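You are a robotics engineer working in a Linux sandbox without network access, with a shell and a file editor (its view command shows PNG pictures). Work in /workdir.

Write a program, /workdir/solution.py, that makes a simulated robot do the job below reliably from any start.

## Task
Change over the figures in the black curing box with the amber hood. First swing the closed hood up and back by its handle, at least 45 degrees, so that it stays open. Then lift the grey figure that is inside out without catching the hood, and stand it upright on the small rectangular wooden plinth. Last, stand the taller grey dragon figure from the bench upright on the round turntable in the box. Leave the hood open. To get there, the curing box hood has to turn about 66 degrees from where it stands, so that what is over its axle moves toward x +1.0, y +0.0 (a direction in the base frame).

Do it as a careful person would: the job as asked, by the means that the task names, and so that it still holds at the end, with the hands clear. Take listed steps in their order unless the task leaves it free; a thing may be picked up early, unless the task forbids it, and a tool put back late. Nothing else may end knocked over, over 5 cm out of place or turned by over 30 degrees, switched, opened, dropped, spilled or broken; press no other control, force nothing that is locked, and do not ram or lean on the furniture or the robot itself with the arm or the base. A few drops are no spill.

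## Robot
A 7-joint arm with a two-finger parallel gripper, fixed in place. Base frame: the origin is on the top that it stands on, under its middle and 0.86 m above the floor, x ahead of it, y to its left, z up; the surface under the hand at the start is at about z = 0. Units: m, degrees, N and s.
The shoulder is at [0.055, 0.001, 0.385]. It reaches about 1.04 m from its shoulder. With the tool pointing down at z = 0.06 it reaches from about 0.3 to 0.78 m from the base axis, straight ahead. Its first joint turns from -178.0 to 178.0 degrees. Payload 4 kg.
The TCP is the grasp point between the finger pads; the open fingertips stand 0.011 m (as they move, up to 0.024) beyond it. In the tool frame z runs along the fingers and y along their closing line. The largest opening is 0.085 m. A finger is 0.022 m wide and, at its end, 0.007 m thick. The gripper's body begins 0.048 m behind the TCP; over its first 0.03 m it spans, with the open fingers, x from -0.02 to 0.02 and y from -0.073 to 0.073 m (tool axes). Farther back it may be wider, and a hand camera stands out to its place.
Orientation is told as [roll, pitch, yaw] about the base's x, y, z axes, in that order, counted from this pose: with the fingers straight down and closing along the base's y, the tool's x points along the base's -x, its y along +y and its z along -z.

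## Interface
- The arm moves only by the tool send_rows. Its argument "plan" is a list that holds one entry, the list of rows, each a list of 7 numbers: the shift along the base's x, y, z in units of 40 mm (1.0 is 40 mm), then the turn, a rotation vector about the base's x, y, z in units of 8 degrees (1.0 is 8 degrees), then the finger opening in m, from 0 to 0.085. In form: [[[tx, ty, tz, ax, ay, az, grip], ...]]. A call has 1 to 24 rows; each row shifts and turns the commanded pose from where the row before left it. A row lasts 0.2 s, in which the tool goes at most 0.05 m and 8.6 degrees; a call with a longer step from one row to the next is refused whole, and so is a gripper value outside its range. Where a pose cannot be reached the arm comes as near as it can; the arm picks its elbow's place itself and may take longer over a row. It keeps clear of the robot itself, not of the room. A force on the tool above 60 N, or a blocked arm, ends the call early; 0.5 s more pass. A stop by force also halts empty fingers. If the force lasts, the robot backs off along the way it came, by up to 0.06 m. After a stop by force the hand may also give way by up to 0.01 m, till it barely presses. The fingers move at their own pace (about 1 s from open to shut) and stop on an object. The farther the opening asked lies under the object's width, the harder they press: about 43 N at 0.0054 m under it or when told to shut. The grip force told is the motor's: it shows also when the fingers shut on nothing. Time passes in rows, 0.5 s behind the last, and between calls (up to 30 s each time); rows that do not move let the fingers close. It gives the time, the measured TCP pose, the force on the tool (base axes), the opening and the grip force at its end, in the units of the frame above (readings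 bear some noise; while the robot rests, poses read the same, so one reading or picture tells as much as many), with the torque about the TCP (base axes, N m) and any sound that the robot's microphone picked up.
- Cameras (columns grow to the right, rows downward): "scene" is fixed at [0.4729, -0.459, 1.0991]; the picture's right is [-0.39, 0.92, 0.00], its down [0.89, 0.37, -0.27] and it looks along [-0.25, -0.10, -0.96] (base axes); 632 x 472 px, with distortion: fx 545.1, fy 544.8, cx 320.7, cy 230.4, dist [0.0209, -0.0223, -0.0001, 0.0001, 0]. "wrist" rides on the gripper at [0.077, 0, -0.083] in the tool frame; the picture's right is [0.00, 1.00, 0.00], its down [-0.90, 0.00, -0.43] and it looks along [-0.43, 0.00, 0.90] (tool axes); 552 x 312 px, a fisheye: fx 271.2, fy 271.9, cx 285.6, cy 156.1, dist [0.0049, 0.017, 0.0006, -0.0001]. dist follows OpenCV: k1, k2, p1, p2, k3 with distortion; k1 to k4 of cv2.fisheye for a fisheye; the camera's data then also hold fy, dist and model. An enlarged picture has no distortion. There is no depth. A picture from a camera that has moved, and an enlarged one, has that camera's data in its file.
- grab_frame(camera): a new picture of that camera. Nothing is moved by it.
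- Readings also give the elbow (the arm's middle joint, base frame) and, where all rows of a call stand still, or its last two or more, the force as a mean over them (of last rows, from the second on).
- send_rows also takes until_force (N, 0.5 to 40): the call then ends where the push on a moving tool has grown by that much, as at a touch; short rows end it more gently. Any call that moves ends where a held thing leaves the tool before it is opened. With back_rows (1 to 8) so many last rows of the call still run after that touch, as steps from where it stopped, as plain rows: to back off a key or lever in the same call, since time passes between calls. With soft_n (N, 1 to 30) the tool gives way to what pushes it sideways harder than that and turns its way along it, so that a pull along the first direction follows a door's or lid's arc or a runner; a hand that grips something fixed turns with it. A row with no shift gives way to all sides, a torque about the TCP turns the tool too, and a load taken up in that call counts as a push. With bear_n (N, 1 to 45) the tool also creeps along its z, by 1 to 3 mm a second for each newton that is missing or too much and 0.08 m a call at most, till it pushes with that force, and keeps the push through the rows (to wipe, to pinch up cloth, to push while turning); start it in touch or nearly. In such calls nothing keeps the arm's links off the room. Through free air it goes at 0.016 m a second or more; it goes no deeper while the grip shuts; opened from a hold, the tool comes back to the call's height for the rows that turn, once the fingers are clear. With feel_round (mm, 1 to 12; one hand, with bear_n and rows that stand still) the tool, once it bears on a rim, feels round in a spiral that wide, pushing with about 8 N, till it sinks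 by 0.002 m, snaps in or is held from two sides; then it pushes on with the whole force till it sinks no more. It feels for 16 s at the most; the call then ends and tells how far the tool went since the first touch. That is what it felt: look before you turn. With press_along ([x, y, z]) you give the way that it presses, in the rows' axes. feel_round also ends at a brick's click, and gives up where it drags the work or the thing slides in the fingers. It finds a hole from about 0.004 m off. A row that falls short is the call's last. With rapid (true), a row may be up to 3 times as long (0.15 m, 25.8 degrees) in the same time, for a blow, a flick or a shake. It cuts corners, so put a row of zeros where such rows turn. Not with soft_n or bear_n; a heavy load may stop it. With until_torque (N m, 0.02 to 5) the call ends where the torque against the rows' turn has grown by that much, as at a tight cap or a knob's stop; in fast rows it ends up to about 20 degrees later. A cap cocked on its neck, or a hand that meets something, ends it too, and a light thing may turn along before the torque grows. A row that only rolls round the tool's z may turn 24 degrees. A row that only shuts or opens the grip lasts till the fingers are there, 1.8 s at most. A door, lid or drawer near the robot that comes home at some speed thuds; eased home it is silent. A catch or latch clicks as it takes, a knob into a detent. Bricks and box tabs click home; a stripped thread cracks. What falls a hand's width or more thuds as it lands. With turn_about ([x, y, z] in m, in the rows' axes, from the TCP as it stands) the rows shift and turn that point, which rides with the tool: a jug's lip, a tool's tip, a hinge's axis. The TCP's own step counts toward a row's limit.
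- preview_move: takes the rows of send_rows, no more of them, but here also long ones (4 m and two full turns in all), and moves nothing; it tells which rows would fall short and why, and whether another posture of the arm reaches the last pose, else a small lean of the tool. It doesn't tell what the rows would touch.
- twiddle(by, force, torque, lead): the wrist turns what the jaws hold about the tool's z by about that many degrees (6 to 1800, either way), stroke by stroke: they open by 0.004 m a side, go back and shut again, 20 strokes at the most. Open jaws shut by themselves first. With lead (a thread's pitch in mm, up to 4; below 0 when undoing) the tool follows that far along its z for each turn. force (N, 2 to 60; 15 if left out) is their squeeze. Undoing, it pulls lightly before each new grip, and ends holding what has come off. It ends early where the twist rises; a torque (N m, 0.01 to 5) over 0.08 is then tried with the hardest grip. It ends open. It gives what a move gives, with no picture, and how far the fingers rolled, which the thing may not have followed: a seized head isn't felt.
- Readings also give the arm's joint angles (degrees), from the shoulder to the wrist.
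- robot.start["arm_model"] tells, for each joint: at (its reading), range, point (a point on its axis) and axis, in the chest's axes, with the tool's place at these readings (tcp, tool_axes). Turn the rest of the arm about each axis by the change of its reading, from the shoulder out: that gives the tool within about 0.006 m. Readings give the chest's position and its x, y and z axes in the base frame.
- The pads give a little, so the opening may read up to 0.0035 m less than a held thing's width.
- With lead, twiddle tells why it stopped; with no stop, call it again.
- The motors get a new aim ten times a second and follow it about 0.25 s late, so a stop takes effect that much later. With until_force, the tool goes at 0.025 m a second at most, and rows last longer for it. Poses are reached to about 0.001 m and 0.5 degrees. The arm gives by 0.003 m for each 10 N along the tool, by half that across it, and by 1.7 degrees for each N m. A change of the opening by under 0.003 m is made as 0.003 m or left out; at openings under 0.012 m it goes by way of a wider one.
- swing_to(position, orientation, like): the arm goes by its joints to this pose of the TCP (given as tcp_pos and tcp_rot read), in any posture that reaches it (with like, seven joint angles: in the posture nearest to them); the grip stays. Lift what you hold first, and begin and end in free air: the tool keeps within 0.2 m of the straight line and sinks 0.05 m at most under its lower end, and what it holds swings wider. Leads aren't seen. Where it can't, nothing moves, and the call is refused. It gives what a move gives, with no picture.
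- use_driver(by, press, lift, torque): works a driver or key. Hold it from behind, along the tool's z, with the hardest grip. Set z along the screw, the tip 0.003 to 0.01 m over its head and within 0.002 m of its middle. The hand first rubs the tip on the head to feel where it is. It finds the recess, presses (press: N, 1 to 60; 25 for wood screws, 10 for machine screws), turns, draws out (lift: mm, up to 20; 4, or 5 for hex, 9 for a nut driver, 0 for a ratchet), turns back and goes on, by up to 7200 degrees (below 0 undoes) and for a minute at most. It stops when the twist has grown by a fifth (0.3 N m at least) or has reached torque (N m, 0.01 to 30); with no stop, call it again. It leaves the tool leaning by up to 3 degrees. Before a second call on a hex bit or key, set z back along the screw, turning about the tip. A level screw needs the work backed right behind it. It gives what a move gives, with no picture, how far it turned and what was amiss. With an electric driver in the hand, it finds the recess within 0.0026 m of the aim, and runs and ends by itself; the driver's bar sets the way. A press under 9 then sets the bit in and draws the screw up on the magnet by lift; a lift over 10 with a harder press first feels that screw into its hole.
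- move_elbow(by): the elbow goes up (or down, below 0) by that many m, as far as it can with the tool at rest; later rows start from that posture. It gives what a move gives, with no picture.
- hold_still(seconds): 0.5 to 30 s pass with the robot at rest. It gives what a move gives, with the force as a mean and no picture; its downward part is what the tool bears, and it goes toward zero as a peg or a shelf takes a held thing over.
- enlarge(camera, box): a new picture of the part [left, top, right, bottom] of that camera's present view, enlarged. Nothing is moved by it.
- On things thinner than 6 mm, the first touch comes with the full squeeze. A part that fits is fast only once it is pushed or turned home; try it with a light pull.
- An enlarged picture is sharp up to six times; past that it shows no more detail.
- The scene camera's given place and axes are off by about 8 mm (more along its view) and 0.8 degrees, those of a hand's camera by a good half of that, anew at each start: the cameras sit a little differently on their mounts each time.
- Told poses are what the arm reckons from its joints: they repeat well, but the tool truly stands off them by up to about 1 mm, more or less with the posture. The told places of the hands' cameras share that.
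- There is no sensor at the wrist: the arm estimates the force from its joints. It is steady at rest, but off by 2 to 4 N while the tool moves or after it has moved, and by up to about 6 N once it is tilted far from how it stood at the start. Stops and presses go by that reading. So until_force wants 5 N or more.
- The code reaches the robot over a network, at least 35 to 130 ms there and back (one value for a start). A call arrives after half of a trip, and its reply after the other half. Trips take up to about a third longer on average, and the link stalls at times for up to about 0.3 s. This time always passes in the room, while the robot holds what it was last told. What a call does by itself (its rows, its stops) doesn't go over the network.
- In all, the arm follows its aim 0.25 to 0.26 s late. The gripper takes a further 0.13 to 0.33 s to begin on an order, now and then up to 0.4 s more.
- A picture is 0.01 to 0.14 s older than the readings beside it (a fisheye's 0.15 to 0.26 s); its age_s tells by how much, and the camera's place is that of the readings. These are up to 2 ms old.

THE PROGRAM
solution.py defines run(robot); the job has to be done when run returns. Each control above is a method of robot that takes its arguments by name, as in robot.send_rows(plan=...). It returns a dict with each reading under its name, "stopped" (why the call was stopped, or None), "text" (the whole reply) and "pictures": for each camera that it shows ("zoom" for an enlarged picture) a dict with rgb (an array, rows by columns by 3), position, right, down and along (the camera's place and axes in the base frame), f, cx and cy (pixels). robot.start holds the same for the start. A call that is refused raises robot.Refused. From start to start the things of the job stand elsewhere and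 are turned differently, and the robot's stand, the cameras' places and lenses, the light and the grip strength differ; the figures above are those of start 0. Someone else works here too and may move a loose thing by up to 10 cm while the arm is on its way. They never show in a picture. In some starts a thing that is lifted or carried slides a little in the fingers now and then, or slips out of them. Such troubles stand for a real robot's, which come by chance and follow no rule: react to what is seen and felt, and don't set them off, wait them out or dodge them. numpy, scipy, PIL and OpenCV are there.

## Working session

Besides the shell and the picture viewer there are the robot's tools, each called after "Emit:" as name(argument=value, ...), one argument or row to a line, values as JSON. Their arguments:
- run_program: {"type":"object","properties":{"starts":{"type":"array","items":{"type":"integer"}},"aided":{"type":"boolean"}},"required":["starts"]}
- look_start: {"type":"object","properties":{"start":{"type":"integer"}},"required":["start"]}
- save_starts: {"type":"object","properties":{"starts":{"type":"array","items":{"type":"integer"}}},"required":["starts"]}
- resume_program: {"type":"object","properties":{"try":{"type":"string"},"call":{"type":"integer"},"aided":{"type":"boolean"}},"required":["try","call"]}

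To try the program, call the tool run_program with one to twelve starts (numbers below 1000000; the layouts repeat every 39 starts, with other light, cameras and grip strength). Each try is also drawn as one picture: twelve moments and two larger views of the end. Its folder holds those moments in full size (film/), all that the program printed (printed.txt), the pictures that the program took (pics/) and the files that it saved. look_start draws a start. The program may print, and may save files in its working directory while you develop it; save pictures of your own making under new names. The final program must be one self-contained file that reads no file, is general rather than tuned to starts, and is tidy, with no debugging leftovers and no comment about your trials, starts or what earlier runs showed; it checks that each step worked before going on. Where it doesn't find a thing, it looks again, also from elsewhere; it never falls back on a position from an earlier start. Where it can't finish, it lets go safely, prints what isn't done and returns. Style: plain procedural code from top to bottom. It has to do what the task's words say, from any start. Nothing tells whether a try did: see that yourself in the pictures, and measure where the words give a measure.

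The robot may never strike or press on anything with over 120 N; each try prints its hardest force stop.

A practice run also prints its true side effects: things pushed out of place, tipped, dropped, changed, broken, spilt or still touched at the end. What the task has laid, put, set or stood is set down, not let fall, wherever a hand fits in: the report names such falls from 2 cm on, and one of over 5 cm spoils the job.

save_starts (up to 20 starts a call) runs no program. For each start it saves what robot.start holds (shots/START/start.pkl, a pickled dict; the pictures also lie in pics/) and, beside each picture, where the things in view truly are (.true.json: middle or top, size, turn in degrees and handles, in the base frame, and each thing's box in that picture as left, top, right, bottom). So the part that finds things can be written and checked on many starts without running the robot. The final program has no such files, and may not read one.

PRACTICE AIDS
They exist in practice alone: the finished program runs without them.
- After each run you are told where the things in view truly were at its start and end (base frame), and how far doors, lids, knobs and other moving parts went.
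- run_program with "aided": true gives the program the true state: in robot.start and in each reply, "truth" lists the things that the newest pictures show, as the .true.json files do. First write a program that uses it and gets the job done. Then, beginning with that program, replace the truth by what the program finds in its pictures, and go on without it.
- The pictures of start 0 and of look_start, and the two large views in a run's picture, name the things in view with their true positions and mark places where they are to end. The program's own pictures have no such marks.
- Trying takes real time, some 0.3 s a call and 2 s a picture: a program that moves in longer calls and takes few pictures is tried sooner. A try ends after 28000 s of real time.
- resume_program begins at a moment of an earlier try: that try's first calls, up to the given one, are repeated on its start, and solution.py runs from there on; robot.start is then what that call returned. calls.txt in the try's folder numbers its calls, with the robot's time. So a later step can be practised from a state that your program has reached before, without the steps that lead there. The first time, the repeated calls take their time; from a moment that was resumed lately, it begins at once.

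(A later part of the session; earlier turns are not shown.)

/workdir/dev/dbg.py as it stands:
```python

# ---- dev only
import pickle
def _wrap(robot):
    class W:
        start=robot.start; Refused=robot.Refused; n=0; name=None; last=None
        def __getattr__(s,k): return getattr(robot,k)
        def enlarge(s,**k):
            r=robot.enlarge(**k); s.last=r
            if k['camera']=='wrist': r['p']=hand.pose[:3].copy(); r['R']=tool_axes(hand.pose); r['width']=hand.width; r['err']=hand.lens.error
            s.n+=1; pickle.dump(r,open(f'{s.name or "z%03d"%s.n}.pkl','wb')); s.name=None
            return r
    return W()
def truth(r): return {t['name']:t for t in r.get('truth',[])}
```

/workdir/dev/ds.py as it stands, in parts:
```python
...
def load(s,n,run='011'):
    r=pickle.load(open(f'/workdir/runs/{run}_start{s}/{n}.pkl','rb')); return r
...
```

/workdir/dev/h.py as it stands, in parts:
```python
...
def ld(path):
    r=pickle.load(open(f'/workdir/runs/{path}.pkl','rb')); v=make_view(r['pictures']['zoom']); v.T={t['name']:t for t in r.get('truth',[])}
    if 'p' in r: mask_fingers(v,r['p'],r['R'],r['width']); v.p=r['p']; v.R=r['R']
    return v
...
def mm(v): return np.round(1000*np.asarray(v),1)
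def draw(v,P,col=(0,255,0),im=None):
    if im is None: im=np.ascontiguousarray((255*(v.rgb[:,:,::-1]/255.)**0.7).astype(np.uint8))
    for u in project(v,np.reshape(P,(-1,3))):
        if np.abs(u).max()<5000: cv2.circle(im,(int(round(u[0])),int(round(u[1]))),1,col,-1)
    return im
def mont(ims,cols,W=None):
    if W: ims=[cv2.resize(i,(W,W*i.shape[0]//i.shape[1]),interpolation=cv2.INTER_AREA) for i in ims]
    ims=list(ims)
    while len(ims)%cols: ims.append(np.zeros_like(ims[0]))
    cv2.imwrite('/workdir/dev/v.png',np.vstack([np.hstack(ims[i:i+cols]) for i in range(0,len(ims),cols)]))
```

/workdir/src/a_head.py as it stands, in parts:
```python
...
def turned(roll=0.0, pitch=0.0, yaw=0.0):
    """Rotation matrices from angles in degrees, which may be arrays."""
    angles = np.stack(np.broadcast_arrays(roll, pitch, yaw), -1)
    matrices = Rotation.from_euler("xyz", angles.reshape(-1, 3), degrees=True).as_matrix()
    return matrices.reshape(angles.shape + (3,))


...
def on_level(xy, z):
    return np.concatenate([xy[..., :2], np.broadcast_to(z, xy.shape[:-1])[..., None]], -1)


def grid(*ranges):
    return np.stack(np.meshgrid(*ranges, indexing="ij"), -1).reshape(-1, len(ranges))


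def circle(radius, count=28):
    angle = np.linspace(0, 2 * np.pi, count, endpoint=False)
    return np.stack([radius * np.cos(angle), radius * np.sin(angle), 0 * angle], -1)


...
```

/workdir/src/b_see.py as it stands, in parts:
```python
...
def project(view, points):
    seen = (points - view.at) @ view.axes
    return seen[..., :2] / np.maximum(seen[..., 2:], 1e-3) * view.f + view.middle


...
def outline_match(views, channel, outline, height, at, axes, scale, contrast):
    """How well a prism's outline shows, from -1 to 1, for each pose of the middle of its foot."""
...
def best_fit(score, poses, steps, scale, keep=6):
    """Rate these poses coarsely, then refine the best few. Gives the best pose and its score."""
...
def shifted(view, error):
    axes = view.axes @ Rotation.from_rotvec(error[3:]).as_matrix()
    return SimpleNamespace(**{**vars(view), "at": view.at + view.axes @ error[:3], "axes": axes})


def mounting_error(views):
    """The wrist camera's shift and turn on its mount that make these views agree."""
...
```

Emit:
run_program(
  starts=[0,5,9,15,33,35],
  aided=true,
)

```text
start 0: the program ran to its end; ended at 67 s after 52 calls; force stops 0; side effects: none; picture: runs/014_start0/film.png
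truly, at the start (base frame, m): curing box hood middle [0.464, -0.69, 0.125], turned to -0.0 degrees (shut 0.0, open 85.0); statue plinth middle [0.018, -0.703, 0.013], turned 2.0 degrees; raw dragon casting middle [0.278, -0.399, 0.053], turned 126.0 degrees; water jug middle [0.145, -0.38, 0.073], turned -90.0 degrees
truly, at the end (base frame, m): curing box hood middle [0.605, -0.69, 0.157], turned to 72.2 degrees (shut 0.0, open 85.0); raw robot casting middle [0.472, -0.702, 0.085], turned 164.0 degrees; statue plinth middle [0.018, -0.703, 0.013], turned 2.0 degrees; raw dragon casting middle [0.278, -0.399, 0.053], turned 126.0 degrees; curing box turntable top top [0.465, -0.69, 0.048], turned -90.0 degrees; curing box start button middle [0.32, -0.62, 0.043], slid to -0.0 (shut 0.0, open 0.002); ultrasonic bath start button middle [0.392, -0.415, 0.103], slid to -0.0 (shut 0.0, open 0.002); ultrasonic bath time knob middle [0.39, -0.36, 0.109], turned to 0.0 degrees (shut 0.0, open 60.0); curing box turntable middle [0.465, -0.69, 0.045], turned to -0.0 degrees (shut 0.0, open 360.0); cleaning tank middle [0.52, -0.42, 0.118], turned 0.0 degrees; water jug middle [0.145, -0.38, 0.073], turned -90.0 degrees; bright paint pot middle [0.231, -0.82, 0.023], turned 0.0 degrees; paint mixer shake button middle [0.415, -0.88, 0.063], slid to -0.0 (shut 0.0, open 0.002); bright paint pot middle [0.231, -0.87, 0.023], turned 0.0 degrees; paint mixer spinning cup middle [0.485, -0.91, 0.069], turned to 0.0 degrees (shut 0.0, open 360.0); bright paint pot middle [0.231, -0.92, 0.023], turned 0.0 degrees
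truly, parts that move: curing box hood turns from 0 (shut) to 85 (open) degrees: -0 at the start, -0 to 73.8 on the way, 72.2 at the end; ultrasonic bath start button slides from 0 (shut) to 2 (open) mm: -0 at the start, -0 to -0 on the way, -0 at the end; ultrasonic bath time knob turns from 0 (shut) to 60 (open) degrees: 0 at the start, 0 to 0 on the way, 0 at the end; curing box start button slides from 0 (shut) to 2 (open) mm: -0 at the start, -0 to -0 on the way, -0 at the end; paint mixer shake button slides from 0 (shut) to 2 (open) mm: -0 at the start, -0 to -0 on the way, -0 at the end; badge press lever turns from 0 (shut) to 35 (open) degrees: -0 at the start, -0 to -0 on the way, -0 at the end; paint mixer spinning cup turns from 0 (shut) to 360 (open) degrees: 0 at the start, 0 to 0 on the way, 0 at the end; badge press ram slides from 0 (shut) to 87 (open) mm: -0 at the start, -0 to -0 on the way, -0 at the end
[-49.7, 32.1, 11.0, 98.9, 16.6, 4.4, -57.8] [0.2009, -0.175, 0.7401] [-49.7, 32.1, 11.0, 98.9, 16.6, 4.4, -57.8] [0.2009, -0.175, 0.7401] 0.7999999999999972

start 5: the program ran to its end; ended at 71 s after 52 calls; force stops 0; side effects: none; picture: runs/014_start5/film.png
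truly, at the start (base frame, m): curing box hood middle [0.464, -0.64, 0.125], turned to -0.0 degrees (shut 0.0, open 85.0); statue plinth middle [0.11, -0.724, 0.013], turned -178.0 degrees; raw dragon casting middle [0.153, -0.822, 0.053], turned 5.0 degrees; water jug middle [0.145, -0.33, 0.073], turned -90.0 degrees
truly, at the end (base frame, m): curing box hood middle [0.604, -0.64, 0.158], turned to 71.8 degrees (shut 0.0, open 85.0); raw robot casting middle [0.476, -0.62, 0.085], turned -92.0 degrees; statue plinth middle [0.11, -0.724, 0.013], turned -178.0 degrees; raw dragon casting middle [0.153, -0.822, 0.053], turned 5.0 degrees; curing box turntable top top [0.465, -0.64, 0.048], turned -90.0 degrees; curing box start button middle [0.32, -0.57, 0.043], slid to -0.0 (shut 0.0, open 0.002); ultrasonic bath start button middle [0.392, -0.365, 0.103], slid to -0.0 (shut 0.0, open 0.002); ultrasonic bath time knob middle [0.39, -0.31, 0.109], turned to 0.0 degrees (shut 0.0, open 60.0); curing box turntable middle [0.465, -0.64, 0.045], turned to -0.0 degrees (shut 0.0, open 360.0); cleaning tank middle [0.52, -0.37, 0.118], turned 0.0 degrees; water jug middle [0.145, -0.33, 0.073], turned -90.0 degrees; paint mixer shake button middle [0.415, -0.83, 0.063], slid to -0.0 (shut 0.0, open 0.002); bright paint pot middle [0.285, -0.831, 0.023], turned 0.0 degrees; paint mixer spinning cup middle [0.485, -0.86, 0.069], turned to 0.0 degrees (shut 0.0, open 360.0); bright paint pot middle [0.285, -0.881, 0.023], turned 0.0 degrees
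truly, parts that move: curing box hood turns from 0 (shut) to 85 (open) degrees: -0 at the start, -0 to 73.4 on the way, 71.8 at the end; ultrasonic bath start button slides from 0 (shut) to 2 (open) mm: -0 at the start, -0 to -0 on the way, -0 at the end; ultrasonic bath time knob turns from 0 (shut) to 60 (open) degrees: 0 at the start, 0 to 0 on the way, 0 at the end; curing box start button slides from 0 (shut) to 2 (open) mm: -0 at the start, -0 to -0 on the way, -0 at the end; paint mixer shake button slides from 0 (shut) to 2 (open) mm: -0 at the start, -0 to -0 on the way, -0 at the end; badge press lever turns from 0 (shut) to 35 (open) degrees: -0 at the start, -0 to -0 on the way, -0 at the end; paint mixer spinning cup turns from 0 (shut) to 360 (open) degrees: 0 at the start, 0 to 0 on the way, 0 at the end; badge press ram slides from 0 (shut) to 87 (open) mm: -0 at the start, -0 to -0 on the way, -0 at the end
[-38.2, 28.6, 21.4, 107.2, -25.4, 1.1, -20.1] [0.2159, -0.1309, 0.753] [-38.2, 28.6, 21.4, 107.2, -25.4, 1.1, -20.1] [0.2159, -0.1309, 0.753] 0.8999999999999986

start 9: the program ran to its end; ended at 70 s after 52 calls; force stops 0; side effects: none; picture: runs/014_start9/film.png
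truly, at the start (base frame, m): curing box hood middle [0.464, -0.69, 0.125], turned to -0.0 degrees (shut 0.0, open 85.0); statue plinth middle [-0.001, -0.521, 0.013], turned 175.0 degrees; raw dragon casting middle [0.251, -0.591, 0.053], turned 154.0 degrees; water jug middle [0.145, -0.38, 0.073], turned -90.0 degrees; ultrasonic bath time knob middle [0.39, -0.36, 0.109], turned to 0.0 degrees (shut 0.0, open 60.0); ultrasonic bath start button middle [0.392, -0.415, 0.103], slid to -0.0 (shut 0.0, open 0.002); pickup winder wire spool middle [0.175, -0.126, 0.076], turned to 0.0 degrees (shut 0.0, open 360.0)
truly, at the end (base frame, m): curing box hood middle [0.603, -0.69, 0.158], turned to 71.1 degrees (shut 0.0, open 85.0); raw robot casting middle [0.465, -0.69, 0.085], turned 0.0 degrees; statue plinth middle [-0.001, -0.521, 0.013], turned 175.0 degrees; raw dragon casting middle [0.251, -0.591, 0.053], turned 154.0 degrees; curing box turntable top top [0.465, -0.69, 0.048], turned -90.0 degrees; curing box start button middle [0.32, -0.62, 0.043], slid to -0.0 (shut 0.0, open 0.002); ultrasonic bath start button middle [0.392, -0.415, 0.103], slid to -0.0 (shut 0.0, open 0.002); ultrasonic bath time knob middle [0.39, -0.36, 0.109], turned to 0.0 degrees (shut 0.0, open 60.0); curing box turntable middle [0.465, -0.69, 0.045], turned to 0.0 degrees (shut 0.0, open 360.0); cleaning tank middle [0.52, -0.42, 0.118], turned 0.0 degrees; water jug middle [0.145, -0.38, 0.073], turned -90.0 degrees; bright paint pot middle [0.244, -0.82, 0.023], turned 0.0 degrees; paint mixer shake button middle [0.415, -0.88, 0.063], slid to -0.0 (shut 0.0, open 0.002); bright paint pot middle [0.244, -0.87, 0.023], turned 0.0 degrees; bright paint pot middle [0.652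, -0.585, 0.583], turned -80.0 degrees; bright paint pot middle [0.652, -0.542, 0.583], turned -67.0 degrees
truly, parts that move: curing box hood turns from 0 (shut) to 85 (open) degrees: -0 at the start, -0 to 73.2 on the way, 71.1 at the end; ultrasonic bath time knob turns from 0 (shut) to 60 (open) degrees: 0 at the start, 0 to 0 on the way, 0 at the end; ultrasonic bath start button slides from 0 (shut) to 2 (open) mm: -0 at the start, -0 to -0 on the way, -0 at the end; pickup winder wire spool turns from 0 (shut) to 360 (open) degrees: 0 at the start, 0 to 0 on the way, 0 at the end; curing box start button slides from 0 (shut) to 2 (open) mm: -0 at the start, -0 to -0 on the way, -0 at the end; paint mixer shake button slides from 0 (shut) to 2 (open) mm: -0 at the start, -0 to -0 on the way, -0 at the end; badge press lever turns from 0 (shut) to 35 (open) degrees: -0 at the start, -0 to -0 on the way, -0 at the end; paint mixer spinning cup turns from 0 (shut) to 360 (open) degrees: 0 at the start, 0 to 0 on the way, 0 at the end
[-53.0, 32.1, 6.2, 98.4, 37.0, 5.9, -76.7] [0.1911, -0.1819, 0.7411] [-53.0, 32.1, 6.2, 98.4, 37.0, 5.9, -76.7] [0.1911, -0.1819, 0.7411] 1.0

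start 15: the program ran to its end; ended at 67 s after 52 calls; force stops 0; side effects: none; picture: runs/014_start15/film.png
truly, at the start (base frame, m): curing box hood middle [0.464, -0.64, 0.125], turned to -0.0 degrees (shut 0.0, open 85.0); statue plinth middle [0.214, -0.689, 0.013], turned -11.0 degrees; raw dragon casting middle [0.292, -0.37, 0.053], turned 156.0 degrees; resin casting manual middle [0.533, -0.014, 0.455], turned -90.0 degrees; turntable manual middle [0.54, 0.004, 0.455], turned -90.0 degrees; drum tuning manual middle [0.537, 0.022, 0.455], turned -90.0 degrees; patch wiring manual middle [0.542, 0.04, 0.455], turned -90.0 degrees; room acoustics manual middle [0.532, 0.058, 0.455], turned -90.0 degrees; mic placement manual middle [0.532, 0.076, 0.455], turned -90.0 degrees; tape deck manual middle [0.537, 0.112, 0.455], turned -90.0 degrees; soldering station heat knob middle [0.433, 0.105, 0.245], turned to -0.0 degrees (shut 0.0, open 270.0); bright paint pot middle [0.652, -0.406, 0.583], turned -91.0 degrees; soldering station power switch middle [0.429, 0.205, 0.24], turned to -0.0 degrees (shut 0.0, open 44.0); ultrasonic bath time knob middle [0.39, -0.31, 0.109], turned to 0.0 degrees (shut 0.0, open 60.0); bright paint pot middle [0.652, -0.449, 0.583], turned -104.0 degrees; pickup winder zero button middle [0.325, -0.078, 0.063], slid to -0.0 (shut 0.0, open 0.002)
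truly, at the end (base frame, m): curing box hood middle [0.605, -0.64, 0.157], turned to 72.2 degrees (shut 0.0, open 85.0); raw robot casting middle [0.476, -0.651, 0.085], turned -124.0 degrees; statue plinth middle [0.214, -0.689, 0.013], turned -11.0 degrees; raw dragon casting middle [0.292, -0.37, 0.053], turned 156.0 degrees; curing box turntable top top [0.465, -0.64, 0.048], turned -90.0 degrees; curing box start button middle [0.32, -0.57, 0.043], slid to -0.0 (shut 0.0, open 0.002); ultrasonic bath start button middle [0.392, -0.365, 0.103], slid to -0.0 (shut 0.0, open 0.002); ultrasonic bath time knob middle [0.39, -0.31, 0.109], turned to 0.0 degrees (shut 0.0, open 60.0); curing box turntable middle [0.465, -0.64, 0.045], turned to -0.0 degrees (shut 0.0, open 360.0); cleaning tank middle [0.52, -0.37, 0.118], turned 0.0 degrees; water jug middle [0.145, -0.33, 0.073], turned -90.0 degrees; bright paint pot middle [0.247, -0.77, 0.023], turned 0.0 degrees; paint mixer shake button middle [0.415, -0.83, 0.063], slid to -0.0 (shut 0.0, open 0.002); bright paint pot middle [0.247, -0.82, 0.023], turned 0.0 degrees; bright paint pot middle [0.652, -0.535, 0.583], turned -80.0 degrees; bright paint pot middle [0.652, -0.578, 0.583], turned -93.0 degrees
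truly, parts that move: curing box hood turns from 0 (shut) to 85 (open) degrees: -0 at the start, -0 to 74 on the way, 72.2 at the end; soldering station heat knob turns from 0 (shut) to 270 (open) degrees: -0 at the start, -0 to -0 on the way, -0 at the end; soldering station power switch turns from 0 (shut) to 44 (open) degrees: -0 at the start, -0 to -0 on the way, -0 at the end; ultrasonic bath time knob turns from 0 (shut) to 60 (open) degrees: 0 at the start, 0 to 0 on the way, 0 at the end; pickup winder zero button slides from 0 (shut) to 2 (open) mm: -0 at the start, -0 to -0 on the way, -0 at the end; ultrasonic bath start button slides from 0 (shut) to 2 (open) mm: -0 at the start, -0 to -0 on the way, -0 at the end; curing box start button slides from 0 (shut) to 2 (open) mm: -0 at the start, -0 to -0 on the way, -0 at the end; paint mixer shake button slides from 0 (shut) to 2 (open) mm: -0 at the start, -0 to -0 on the way, -0 at the end
[-37.7, 28.6, 21.7, 107.1, -6.8, 1.2, -38.9] [0.2171, -0.1289, 0.7529] [-37.7, 28.6, 21.7, 107.1, -6.8, 1.2, -38.9] [0.2171, -0.1289, 0.7529] 0.8999999999999986

start 33: the program ran to its end; ended at 67 s after 52 calls; force stops 0; side effects: none; picture: runs/014_start33/film.png
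truly, at the start (base frame, m): curing box hood middle [0.464, -0.64, 0.125], turned to -0.0 degrees (shut 0.0, open 85.0); statue plinth middle [0.086, -0.567, 0.013], turned -89.0 degrees; raw dragon casting middle [0.192, -0.847, 0.053], turned 82.0 degrees; ultrasonic bath time knob middle [0.39, -0.31, 0.109], turned to 0.0 degrees (shut 0.0, open 60.0); resin casting manual middle [0.533, -0.014, 0.455], turned -90.0 degrees; ultrasonic bath start button middle [0.392, -0.365, 0.103], slid to -0.0 (shut 0.0, open 0.002); turntable manual middle [0.54, 0.004, 0.455], turned -90.0 degrees; cleaning tank middle [0.52, -0.37, 0.118], turned 0.0 degrees; drum tuning manual middle [0.537, 0.022, 0.455], turned -90.0 degrees; patch wiring manual middle [0.542, 0.04, 0.455], turned -90.0 degrees; room acoustics manual middle [0.532, 0.058, 0.455], turned -90.0 degrees; mic placement manual middle [0.532, 0.076, 0.455], turned -90.0 degrees
truly, at the end (base frame, m): curing box hood middle [0.605, -0.64, 0.158], turned to 71.8 degrees (shut 0.0, open 85.0); raw robot casting middle [0.478, -0.625, 0.085], turned -149.0 degrees; statue plinth middle [0.086, -0.567, 0.013], turned -89.0 degrees; raw dragon casting middle [0.192, -0.847, 0.053], turned 82.0 degrees; curing box turntable top top [0.465, -0.64, 0.048], turned -90.0 degrees; curing box start button middle [0.32, -0.57, 0.043], slid to -0.0 (shut 0.0, open 0.002); ultrasonic bath start button middle [0.392, -0.365, 0.103], slid to -0.0 (shut 0.0, open 0.002); ultrasonic bath time knob middle [0.39, -0.31, 0.109], turned to 0.0 degrees (shut 0.0, open 60.0); curing box turntable middle [0.465, -0.64, 0.045], turned to -0.0 degrees (shut 0.0, open 360.0); cleaning tank middle [0.52, -0.37, 0.118], turned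 0.0 degrees; water jug middle [0.145, -0.33, 0.073], turned -90.0 degrees; paint mixer shake button middle [0.415, -0.83, 0.063], slid to -0.0 (shut 0.0, open 0.002); bright paint pot middle [0.285, -0.857, 0.023], turned 0.0 degrees; paint mixer spinning cup middle [0.485, -0.86, 0.069], turned to 0.0 degrees (shut 0.0, open 360.0)
truly, parts that move: curing box hood turns from 0 (shut) to 85 (open) degrees: -0 at the start, -0 to 73.6 on the way, 71.8 at the end; ultrasonic bath time knob turns from 0 (shut) to 60 (open) degrees: 0 at the start, 0 to 0 on the way, 0 at the end; ultrasonic bath start button slides from 0 (shut) to 2 (open) mm: -0 at the start, -0 to -0 on the way, -0 at the end; curing box start button slides from 0 (shut) to 2 (open) mm: -0 at the start, -0 to -0 on the way, -0 at the end; paint mixer shake button slides from 0 (shut) to 2 (open) mm: -0 at the start, -0 to -0 on the way, -0 at the end; badge press lever turns from 0 (shut) to 35 (open) degrees: -0 at the start, -0 to -0 on the way, -0 at the end; paint mixer spinning cup turns from 0 (shut) to 360 (open) degrees: 0 at the start, 0 to 0 on the way, 0 at the end; badge press ram slides from 0 (shut) to 87 (open) mm: -0 at the start, -0 to -0 on the way, -0 at the end
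short d None
short d None
[-38.3, 28.5, 21.1, 107.4, -12.5, 0.9, -33.1] [0.2161, -0.1299, 0.7531] [-38.3, 28.5, 21.1, 107.4, -12.5, 0.9, -33.1] [0.2161, -0.1299, 0.7531] 0.7999999999999972

start 35: the program ran to its end; ended at 67 s after 52 calls; force stops 0; side effects: none; picture: runs/014_start35/film.png
truly, at the start (base frame, m): curing box hood middle [0.464, -0.64, 0.125], turned to -0.0 degrees (shut 0.0, open 85.0); statue plinth middle [0.107, -0.78, 0.013], turned -29.0 degrees; raw dragon casting middle [-0.006, -0.351, 0.053], turned 64.0 degrees; ultrasonic bath time knob middle [0.39, -0.31, 0.109], turned to 0.0 degrees (shut 0.0, open 60.0); ultrasonic bath start button middle [0.392, -0.365, 0.103], slid to -0.0 (shut 0.0, open 0.002); cleaning tank middle [0.52, -0.37, 0.118], turned 0.0 degrees; water jug middle [0.145, -0.33, 0.073], turned -90.0 degrees; bright paint pot middle [0.652, -0.363, 0.583], turned -78.0 degrees; bright paint pot middle [0.652, -0.32, 0.583], turned -115.0 degrees; bright paint pot middle [0.652, -0.406, 0.583], turned -91.0 degrees; bright paint pot middle [0.652, -0.449, 0.583], turned -104.0 degrees; bright paint pot middle [0.652, -0.492, 0.583], turned -67.0 degrees; resin casting manual middle [0.533, -0.014, 0.455], turned -90.0 degrees; bright paint pot middle [0.652, -0.535, 0.583], turned -80.0 degrees; curing box start button middle [0.32, -0.57, 0.043], slid to -0.0 (shut 0.0, open 0.002); turntable manual middle [0.54, 0.004, 0.455], turned -90.0 degrees
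truly, at the end (base frame, m): curing box hood middle [0.605, -0.64, 0.158], turned to 71.8 degrees (shut 0.0, open 85.0); raw robot casting middle [0.455, -0.634, 0.085], turned -23.0 degrees; statue plinth middle [0.107, -0.78, 0.013], turned -29.0 degrees; raw dragon casting middle [-0.006, -0.351, 0.053], turned 64.0 degrees; curing box turntable top top [0.465, -0.64, 0.048], turned -90.0 degrees; curing box start button middle [0.32, -0.57, 0.043], slid to -0.0 (shut 0.0, open 0.002); ultrasonic bath start button middle [0.392, -0.365, 0.103], slid to -0.0 (shut 0.0, open 0.002); ultrasonic bath time knob middle [0.39, -0.31, 0.109], turned to 0.0 degrees (shut 0.0, open 60.0); curing box turntable middle [0.465, -0.64, 0.045], turned to -0.0 degrees (shut 0.0, open 360.0); cleaning tank middle [0.52, -0.37, 0.118], turned 0.0 degrees; water jug middle [0.145, -0.33, 0.073], turned -90.0 degrees; bright paint pot middle [0.211, -0.77, 0.023], turned 0.0 degrees; paint mixer shake button middle [0.415, -0.83, 0.063], slid to -0.0 (shut 0.0, open 0.002); bright paint pot middle [0.211, -0.82, 0.023], turned 0.0 degrees; bright paint pot middle [0.652, -0.535, 0.583], turned -80.0 degrees; bright paint pot middle [0.652, -0.492, 0.583], turned -67.0 degrees
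truly, parts that move: curing box hood turns from 0 (shut) to 85 (open) degrees: -0 at the start, -0 to 73.7 on the way, 71.8 at the end; ultrasonic bath time knob turns from 0 (shut) to 60 (open) degrees: 0 at the start, 0 to 0 on the way, 0 at the end; ultrasonic bath start button slides from 0 (shut) to 2 (open) mm: -0 at the start, -0 to -0 on the way, -0 at the end; curing box start button slides from 0 (shut) to 2 (open) mm: -0 at the start, -0 to -0 on the way, -0 at the end; paint mixer shake button slides from 0 (shut) to 2 (open) mm: -0 at the start, -0 to -0 on the way, -0 at the end; badge press lever turns from 0 (shut) to 35 (open) degrees: -0 at the start, -0 to -0 on the way, -0 at the end; paint mixer spinning cup turns from 0 (shut) to 360 (open) degrees: 0 at the start, 0 to 0 on the way, 0 at the end; badge press ram slides from 0 (shut) to 87 (open) mm: -0 at the start, -0 to -0 on the way, -0 at the end
[-38.9, 28.4, 20.1, 107.6, 48.8, 0.6, -94.1] [0.2139, -0.1309, 0.7541] [-38.9, 28.4, 20.1, 107.6, 48.8, 0.6, -94.1] [0.2139, -0.1309, 0.7541] 0.8999999999999986
```

```bash
cd /workdir
cd dev; cat >> h.py <<'E'
STARTS2=[0,5,9,15,33,35]
def dataset2(s):
    V={n:ld(f'014_start{s}/{n}') for n in 's0 s1 s2 s3 s4 s5 d0 d1 d2 r0 r1 r2 h o'.split()}
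    try: e=pickle.load(open(f'/tmp/cal2_{s}.pkl','rb'))
    except Exception: e=mounting_error([V[f's{i}'] for i in range(6)]); pickle.dump(e,open(f'/tmp/cal2_{s}.pkl','wb'))
    T={}
    for n in list(V)[::-1]: T.update(V[n].T)
    return {n:shifted(v,e) for n,v in V.items()},T,e
E
cat > t8.py <<'E'
from h import *
def surface_points(views,centre,half,cell=0.0007,win=7):
    span=np.arange(-half,half,cell); xy=grid(span+centre[0],span+centre[1]).reshape(len(span),len(span),2)
    levels=np.arange(-0.004,0.125,0.0015)+centre[2]; agree=[]
    for z in levels:
        flat=[]
        for v in views:
            pix=project(v,on_level(xy,z)).astype(np.float32)
            im=cv2.remap(v.fine,pix,None,cv2.INTER_LINEAR,borderValue=0)
            flat.append(im)
        power=[cv2.blur(a*a,(win,win))+NOISE**2 for a in flat]
        agree.append(np.min([cv2.blur(flat[i]*flat[j],(win,win))/np.sqrt(power[i]*power[j]) for i,j in((0,1),(0,2),(1,2))],0))
    agree=np.array(agree); return xy,levels[agree.argmax(0)],agree.max(0),levels,agree
NOISE=0.02
ims=[]
for s in STARTS2:
    V,T,e=dataset2(s)
    for n,name,z in(('r','raw robot casting',0.048),('d','raw dragon casting',0)):
        vs=[V[f'{n}{k}'] for k in range(3)]
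        for v in vs:
            g=v.channels['dark']; v.fine=np.where(v.hidden,0,cv2.GaussianBlur(g,(0,0),0.8)-cv2.GaussianBlur(g,(0,0),3)).astype(np.float32)
        c=np.r_[T[name]['centre'][:2],z]; t=time.time(); xy,Z,A,_,_=surface_points(vs,c,0.07); 
        col=cv2.applyColorMap(np.uint8(np.clip((Z-z+0.005)/0.125,0,1)*255),cv2.COLORMAP_TURBO); col[A<0.7]=0
        o=cv2.remap(draw(vs[0],np.zeros((0,3))),project(vs[0],on_level(xy,z+0.02)).astype(np.float32),None,1)
        cv2.circle(col,(100,100),37,(255,255,255),1)
        ims+=[o,col]
    print(s,mm(e[:3]),np.degrees(e[3:]).round(2),round(time.time()-t,1))
mont(ims,8)
E
python3 t8.py
```

```text
0 [ 0.3 -0.9 -1.8] [-0.25  0.04 -0.25] 0.3
5 [ 0.4  0.3 -9.1] [ 0.79 -0.44  0.  ] 0.3
9 [-1.   0.1 -1.1] [-0.18  0.35 -0.26] 0.3
15 [ 1.3 -0.2 -3.3] [-0.47 -0.28  0.25] 0.3
33 [ 2.4 -1.6 -6.6] [ 0.21 -0.29  0.12] 0.3
35 [  4.4   1.  -10.8] [-0.13 -0.17  0.08] 0.3
```

View /workdir/dev/v.png

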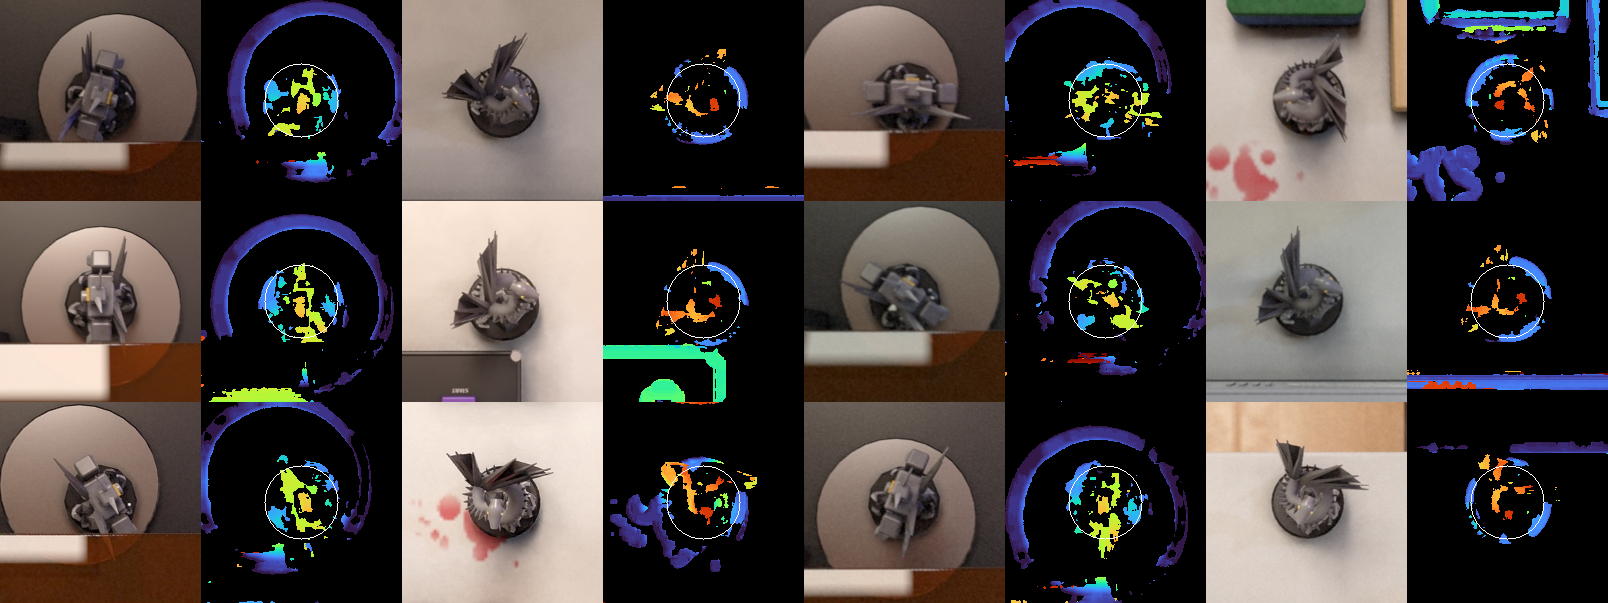

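```bash
cd /workdir/dev; cat > t9.py <<'E'
from h import *
from scipy.ndimage import maximum_filter1d
def cloud(views,centre,half,cell=0.0008,win=5,thr=0.6,noise=0.025):
    span=np.arange(-half,half,cell); xy=grid(span+centre[0],span+centre[1]).reshape(len(span),len(span),2)
    levels=np.arange(0,0.125,0.002)+centre[2]; agree=[]
    for v in views:
        g=v.channels['dark']; v.fine=np.where(v.hidden,0,cv2.GaussianBlur(g,(0,0),0.8)-cv2.GaussianBlur(g,(0,0),3)).astype(np.float32)
    for z in levels:
        flat=[cv2.remap(v.fine,project(v,on_level(xy,z)).astype(np.float32),None,cv2.INTER_LINEAR) for v in views]
        power=[cv2.blur(a*a,(win,win))+noise**2 for a in flat]
        agree.append(np.min([cv2.blur(flat[i]*flat[j],(win,win))/np.sqrt(power[i]*power[j]) for i,j in((0,1),(0,2),(1,2))],0))
    agree=np.array(agree); ok=agree.max(0)>thr
    return on_level(xy,levels[agree.argmax(0)])[ok]
if __name__=='__main__':
    acc={'r':[],'d':[]}
    for s in STARTS2:
        V,T,e=dataset2(s)
        for n,name,z in(('r','raw robot casting',0.048),('d','raw dragon casting',0)):
            vs=[V[f'{n}{k}'] for k in range(3)]; c=np.r_[T[name]['centre'][:2],z]
            xy=grid(np.arange(-0.06,0.06,0.004)+c[0],np.arange(-0.06,0.06,0.004)+c[1])
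            f=lambda p,sc:outline_match(vs,'dark',circle(0.0255),0.012,on_level(p,z),np.eye(3),sc,0.5)
            p,q=best_fit(f,xy,[0.004]*2,0.003); p2,q2=best_fit(f,xy[np.linalg.norm(xy-p,axis=1)>0.015],[0.004]*2,0.002)
            print(s,n,mm(p-c[:2]),round(q,2),round(q2,2),end=' | ')
            c[:2]=p; P=(cloud(vs,c,0.045)-c)@turned(yaw=T[name]['yaw']); acc[n].append(P[P[:,2]>0.006])
        print()
    pickle.dump(acc,open('acc.pkl','wb')); ims=[]
    for n in 'rd':
        P=np.concatenate(acc[n]); P=P[np.argsort(P[:,2])]
        col=cv2.applyColorMap(np.uint8(np.clip(P[:,2:]/0.115,0,1)*255),cv2.COLORMAP_TURBO)[:,0]
        for a,b,o in((0,1,250),(0,2,480),(1,2,480)):
            im=np.zeros((500,400,3),np.uint8)
            for k in range(-12,13): im[:,np.clip(200+40*k,0,399)]=50 if k else 110; im[np.clip(o+40*k,0,499)]=50 if k else 110
            for p,c in zip(P,col): cv2.circle(im,(int(200+p[a]*4000),int(o-p[b]*4000+(np.random.rand()-.5)*8*(b==2))),1,c.tolist(),-1)
            ims.append(im)
    mont(ims,3)
E
python3 t9.py
```

```text
0 r [ 0.  -0.8] 0.33 0.16 | 0 d [0.5 0.8] 0.79 0.22 | 
5 r [-4.   1.1] 0.22 0.14 | 5 d [-1.3  1.7] 0.62 0.22 | 
9 r [1.2 0.3] 0.45 0.13 | 9 d [1.5 0.3] 0.68 0.17 | 
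15 r [-2.1 -0.5] 0.37 0.12 | 15 d [-1.5  0.5] 0.73 0.16 | 
33 r [-1.1  1.1] 0.3 0.16 | 33 d [-0.7  0. ] 0.61 0.29 | 
35 r [-1.  -0.1] 0.44 0.15 | 35 d [-0.6  1. ] 0.72 0.19 | 
```

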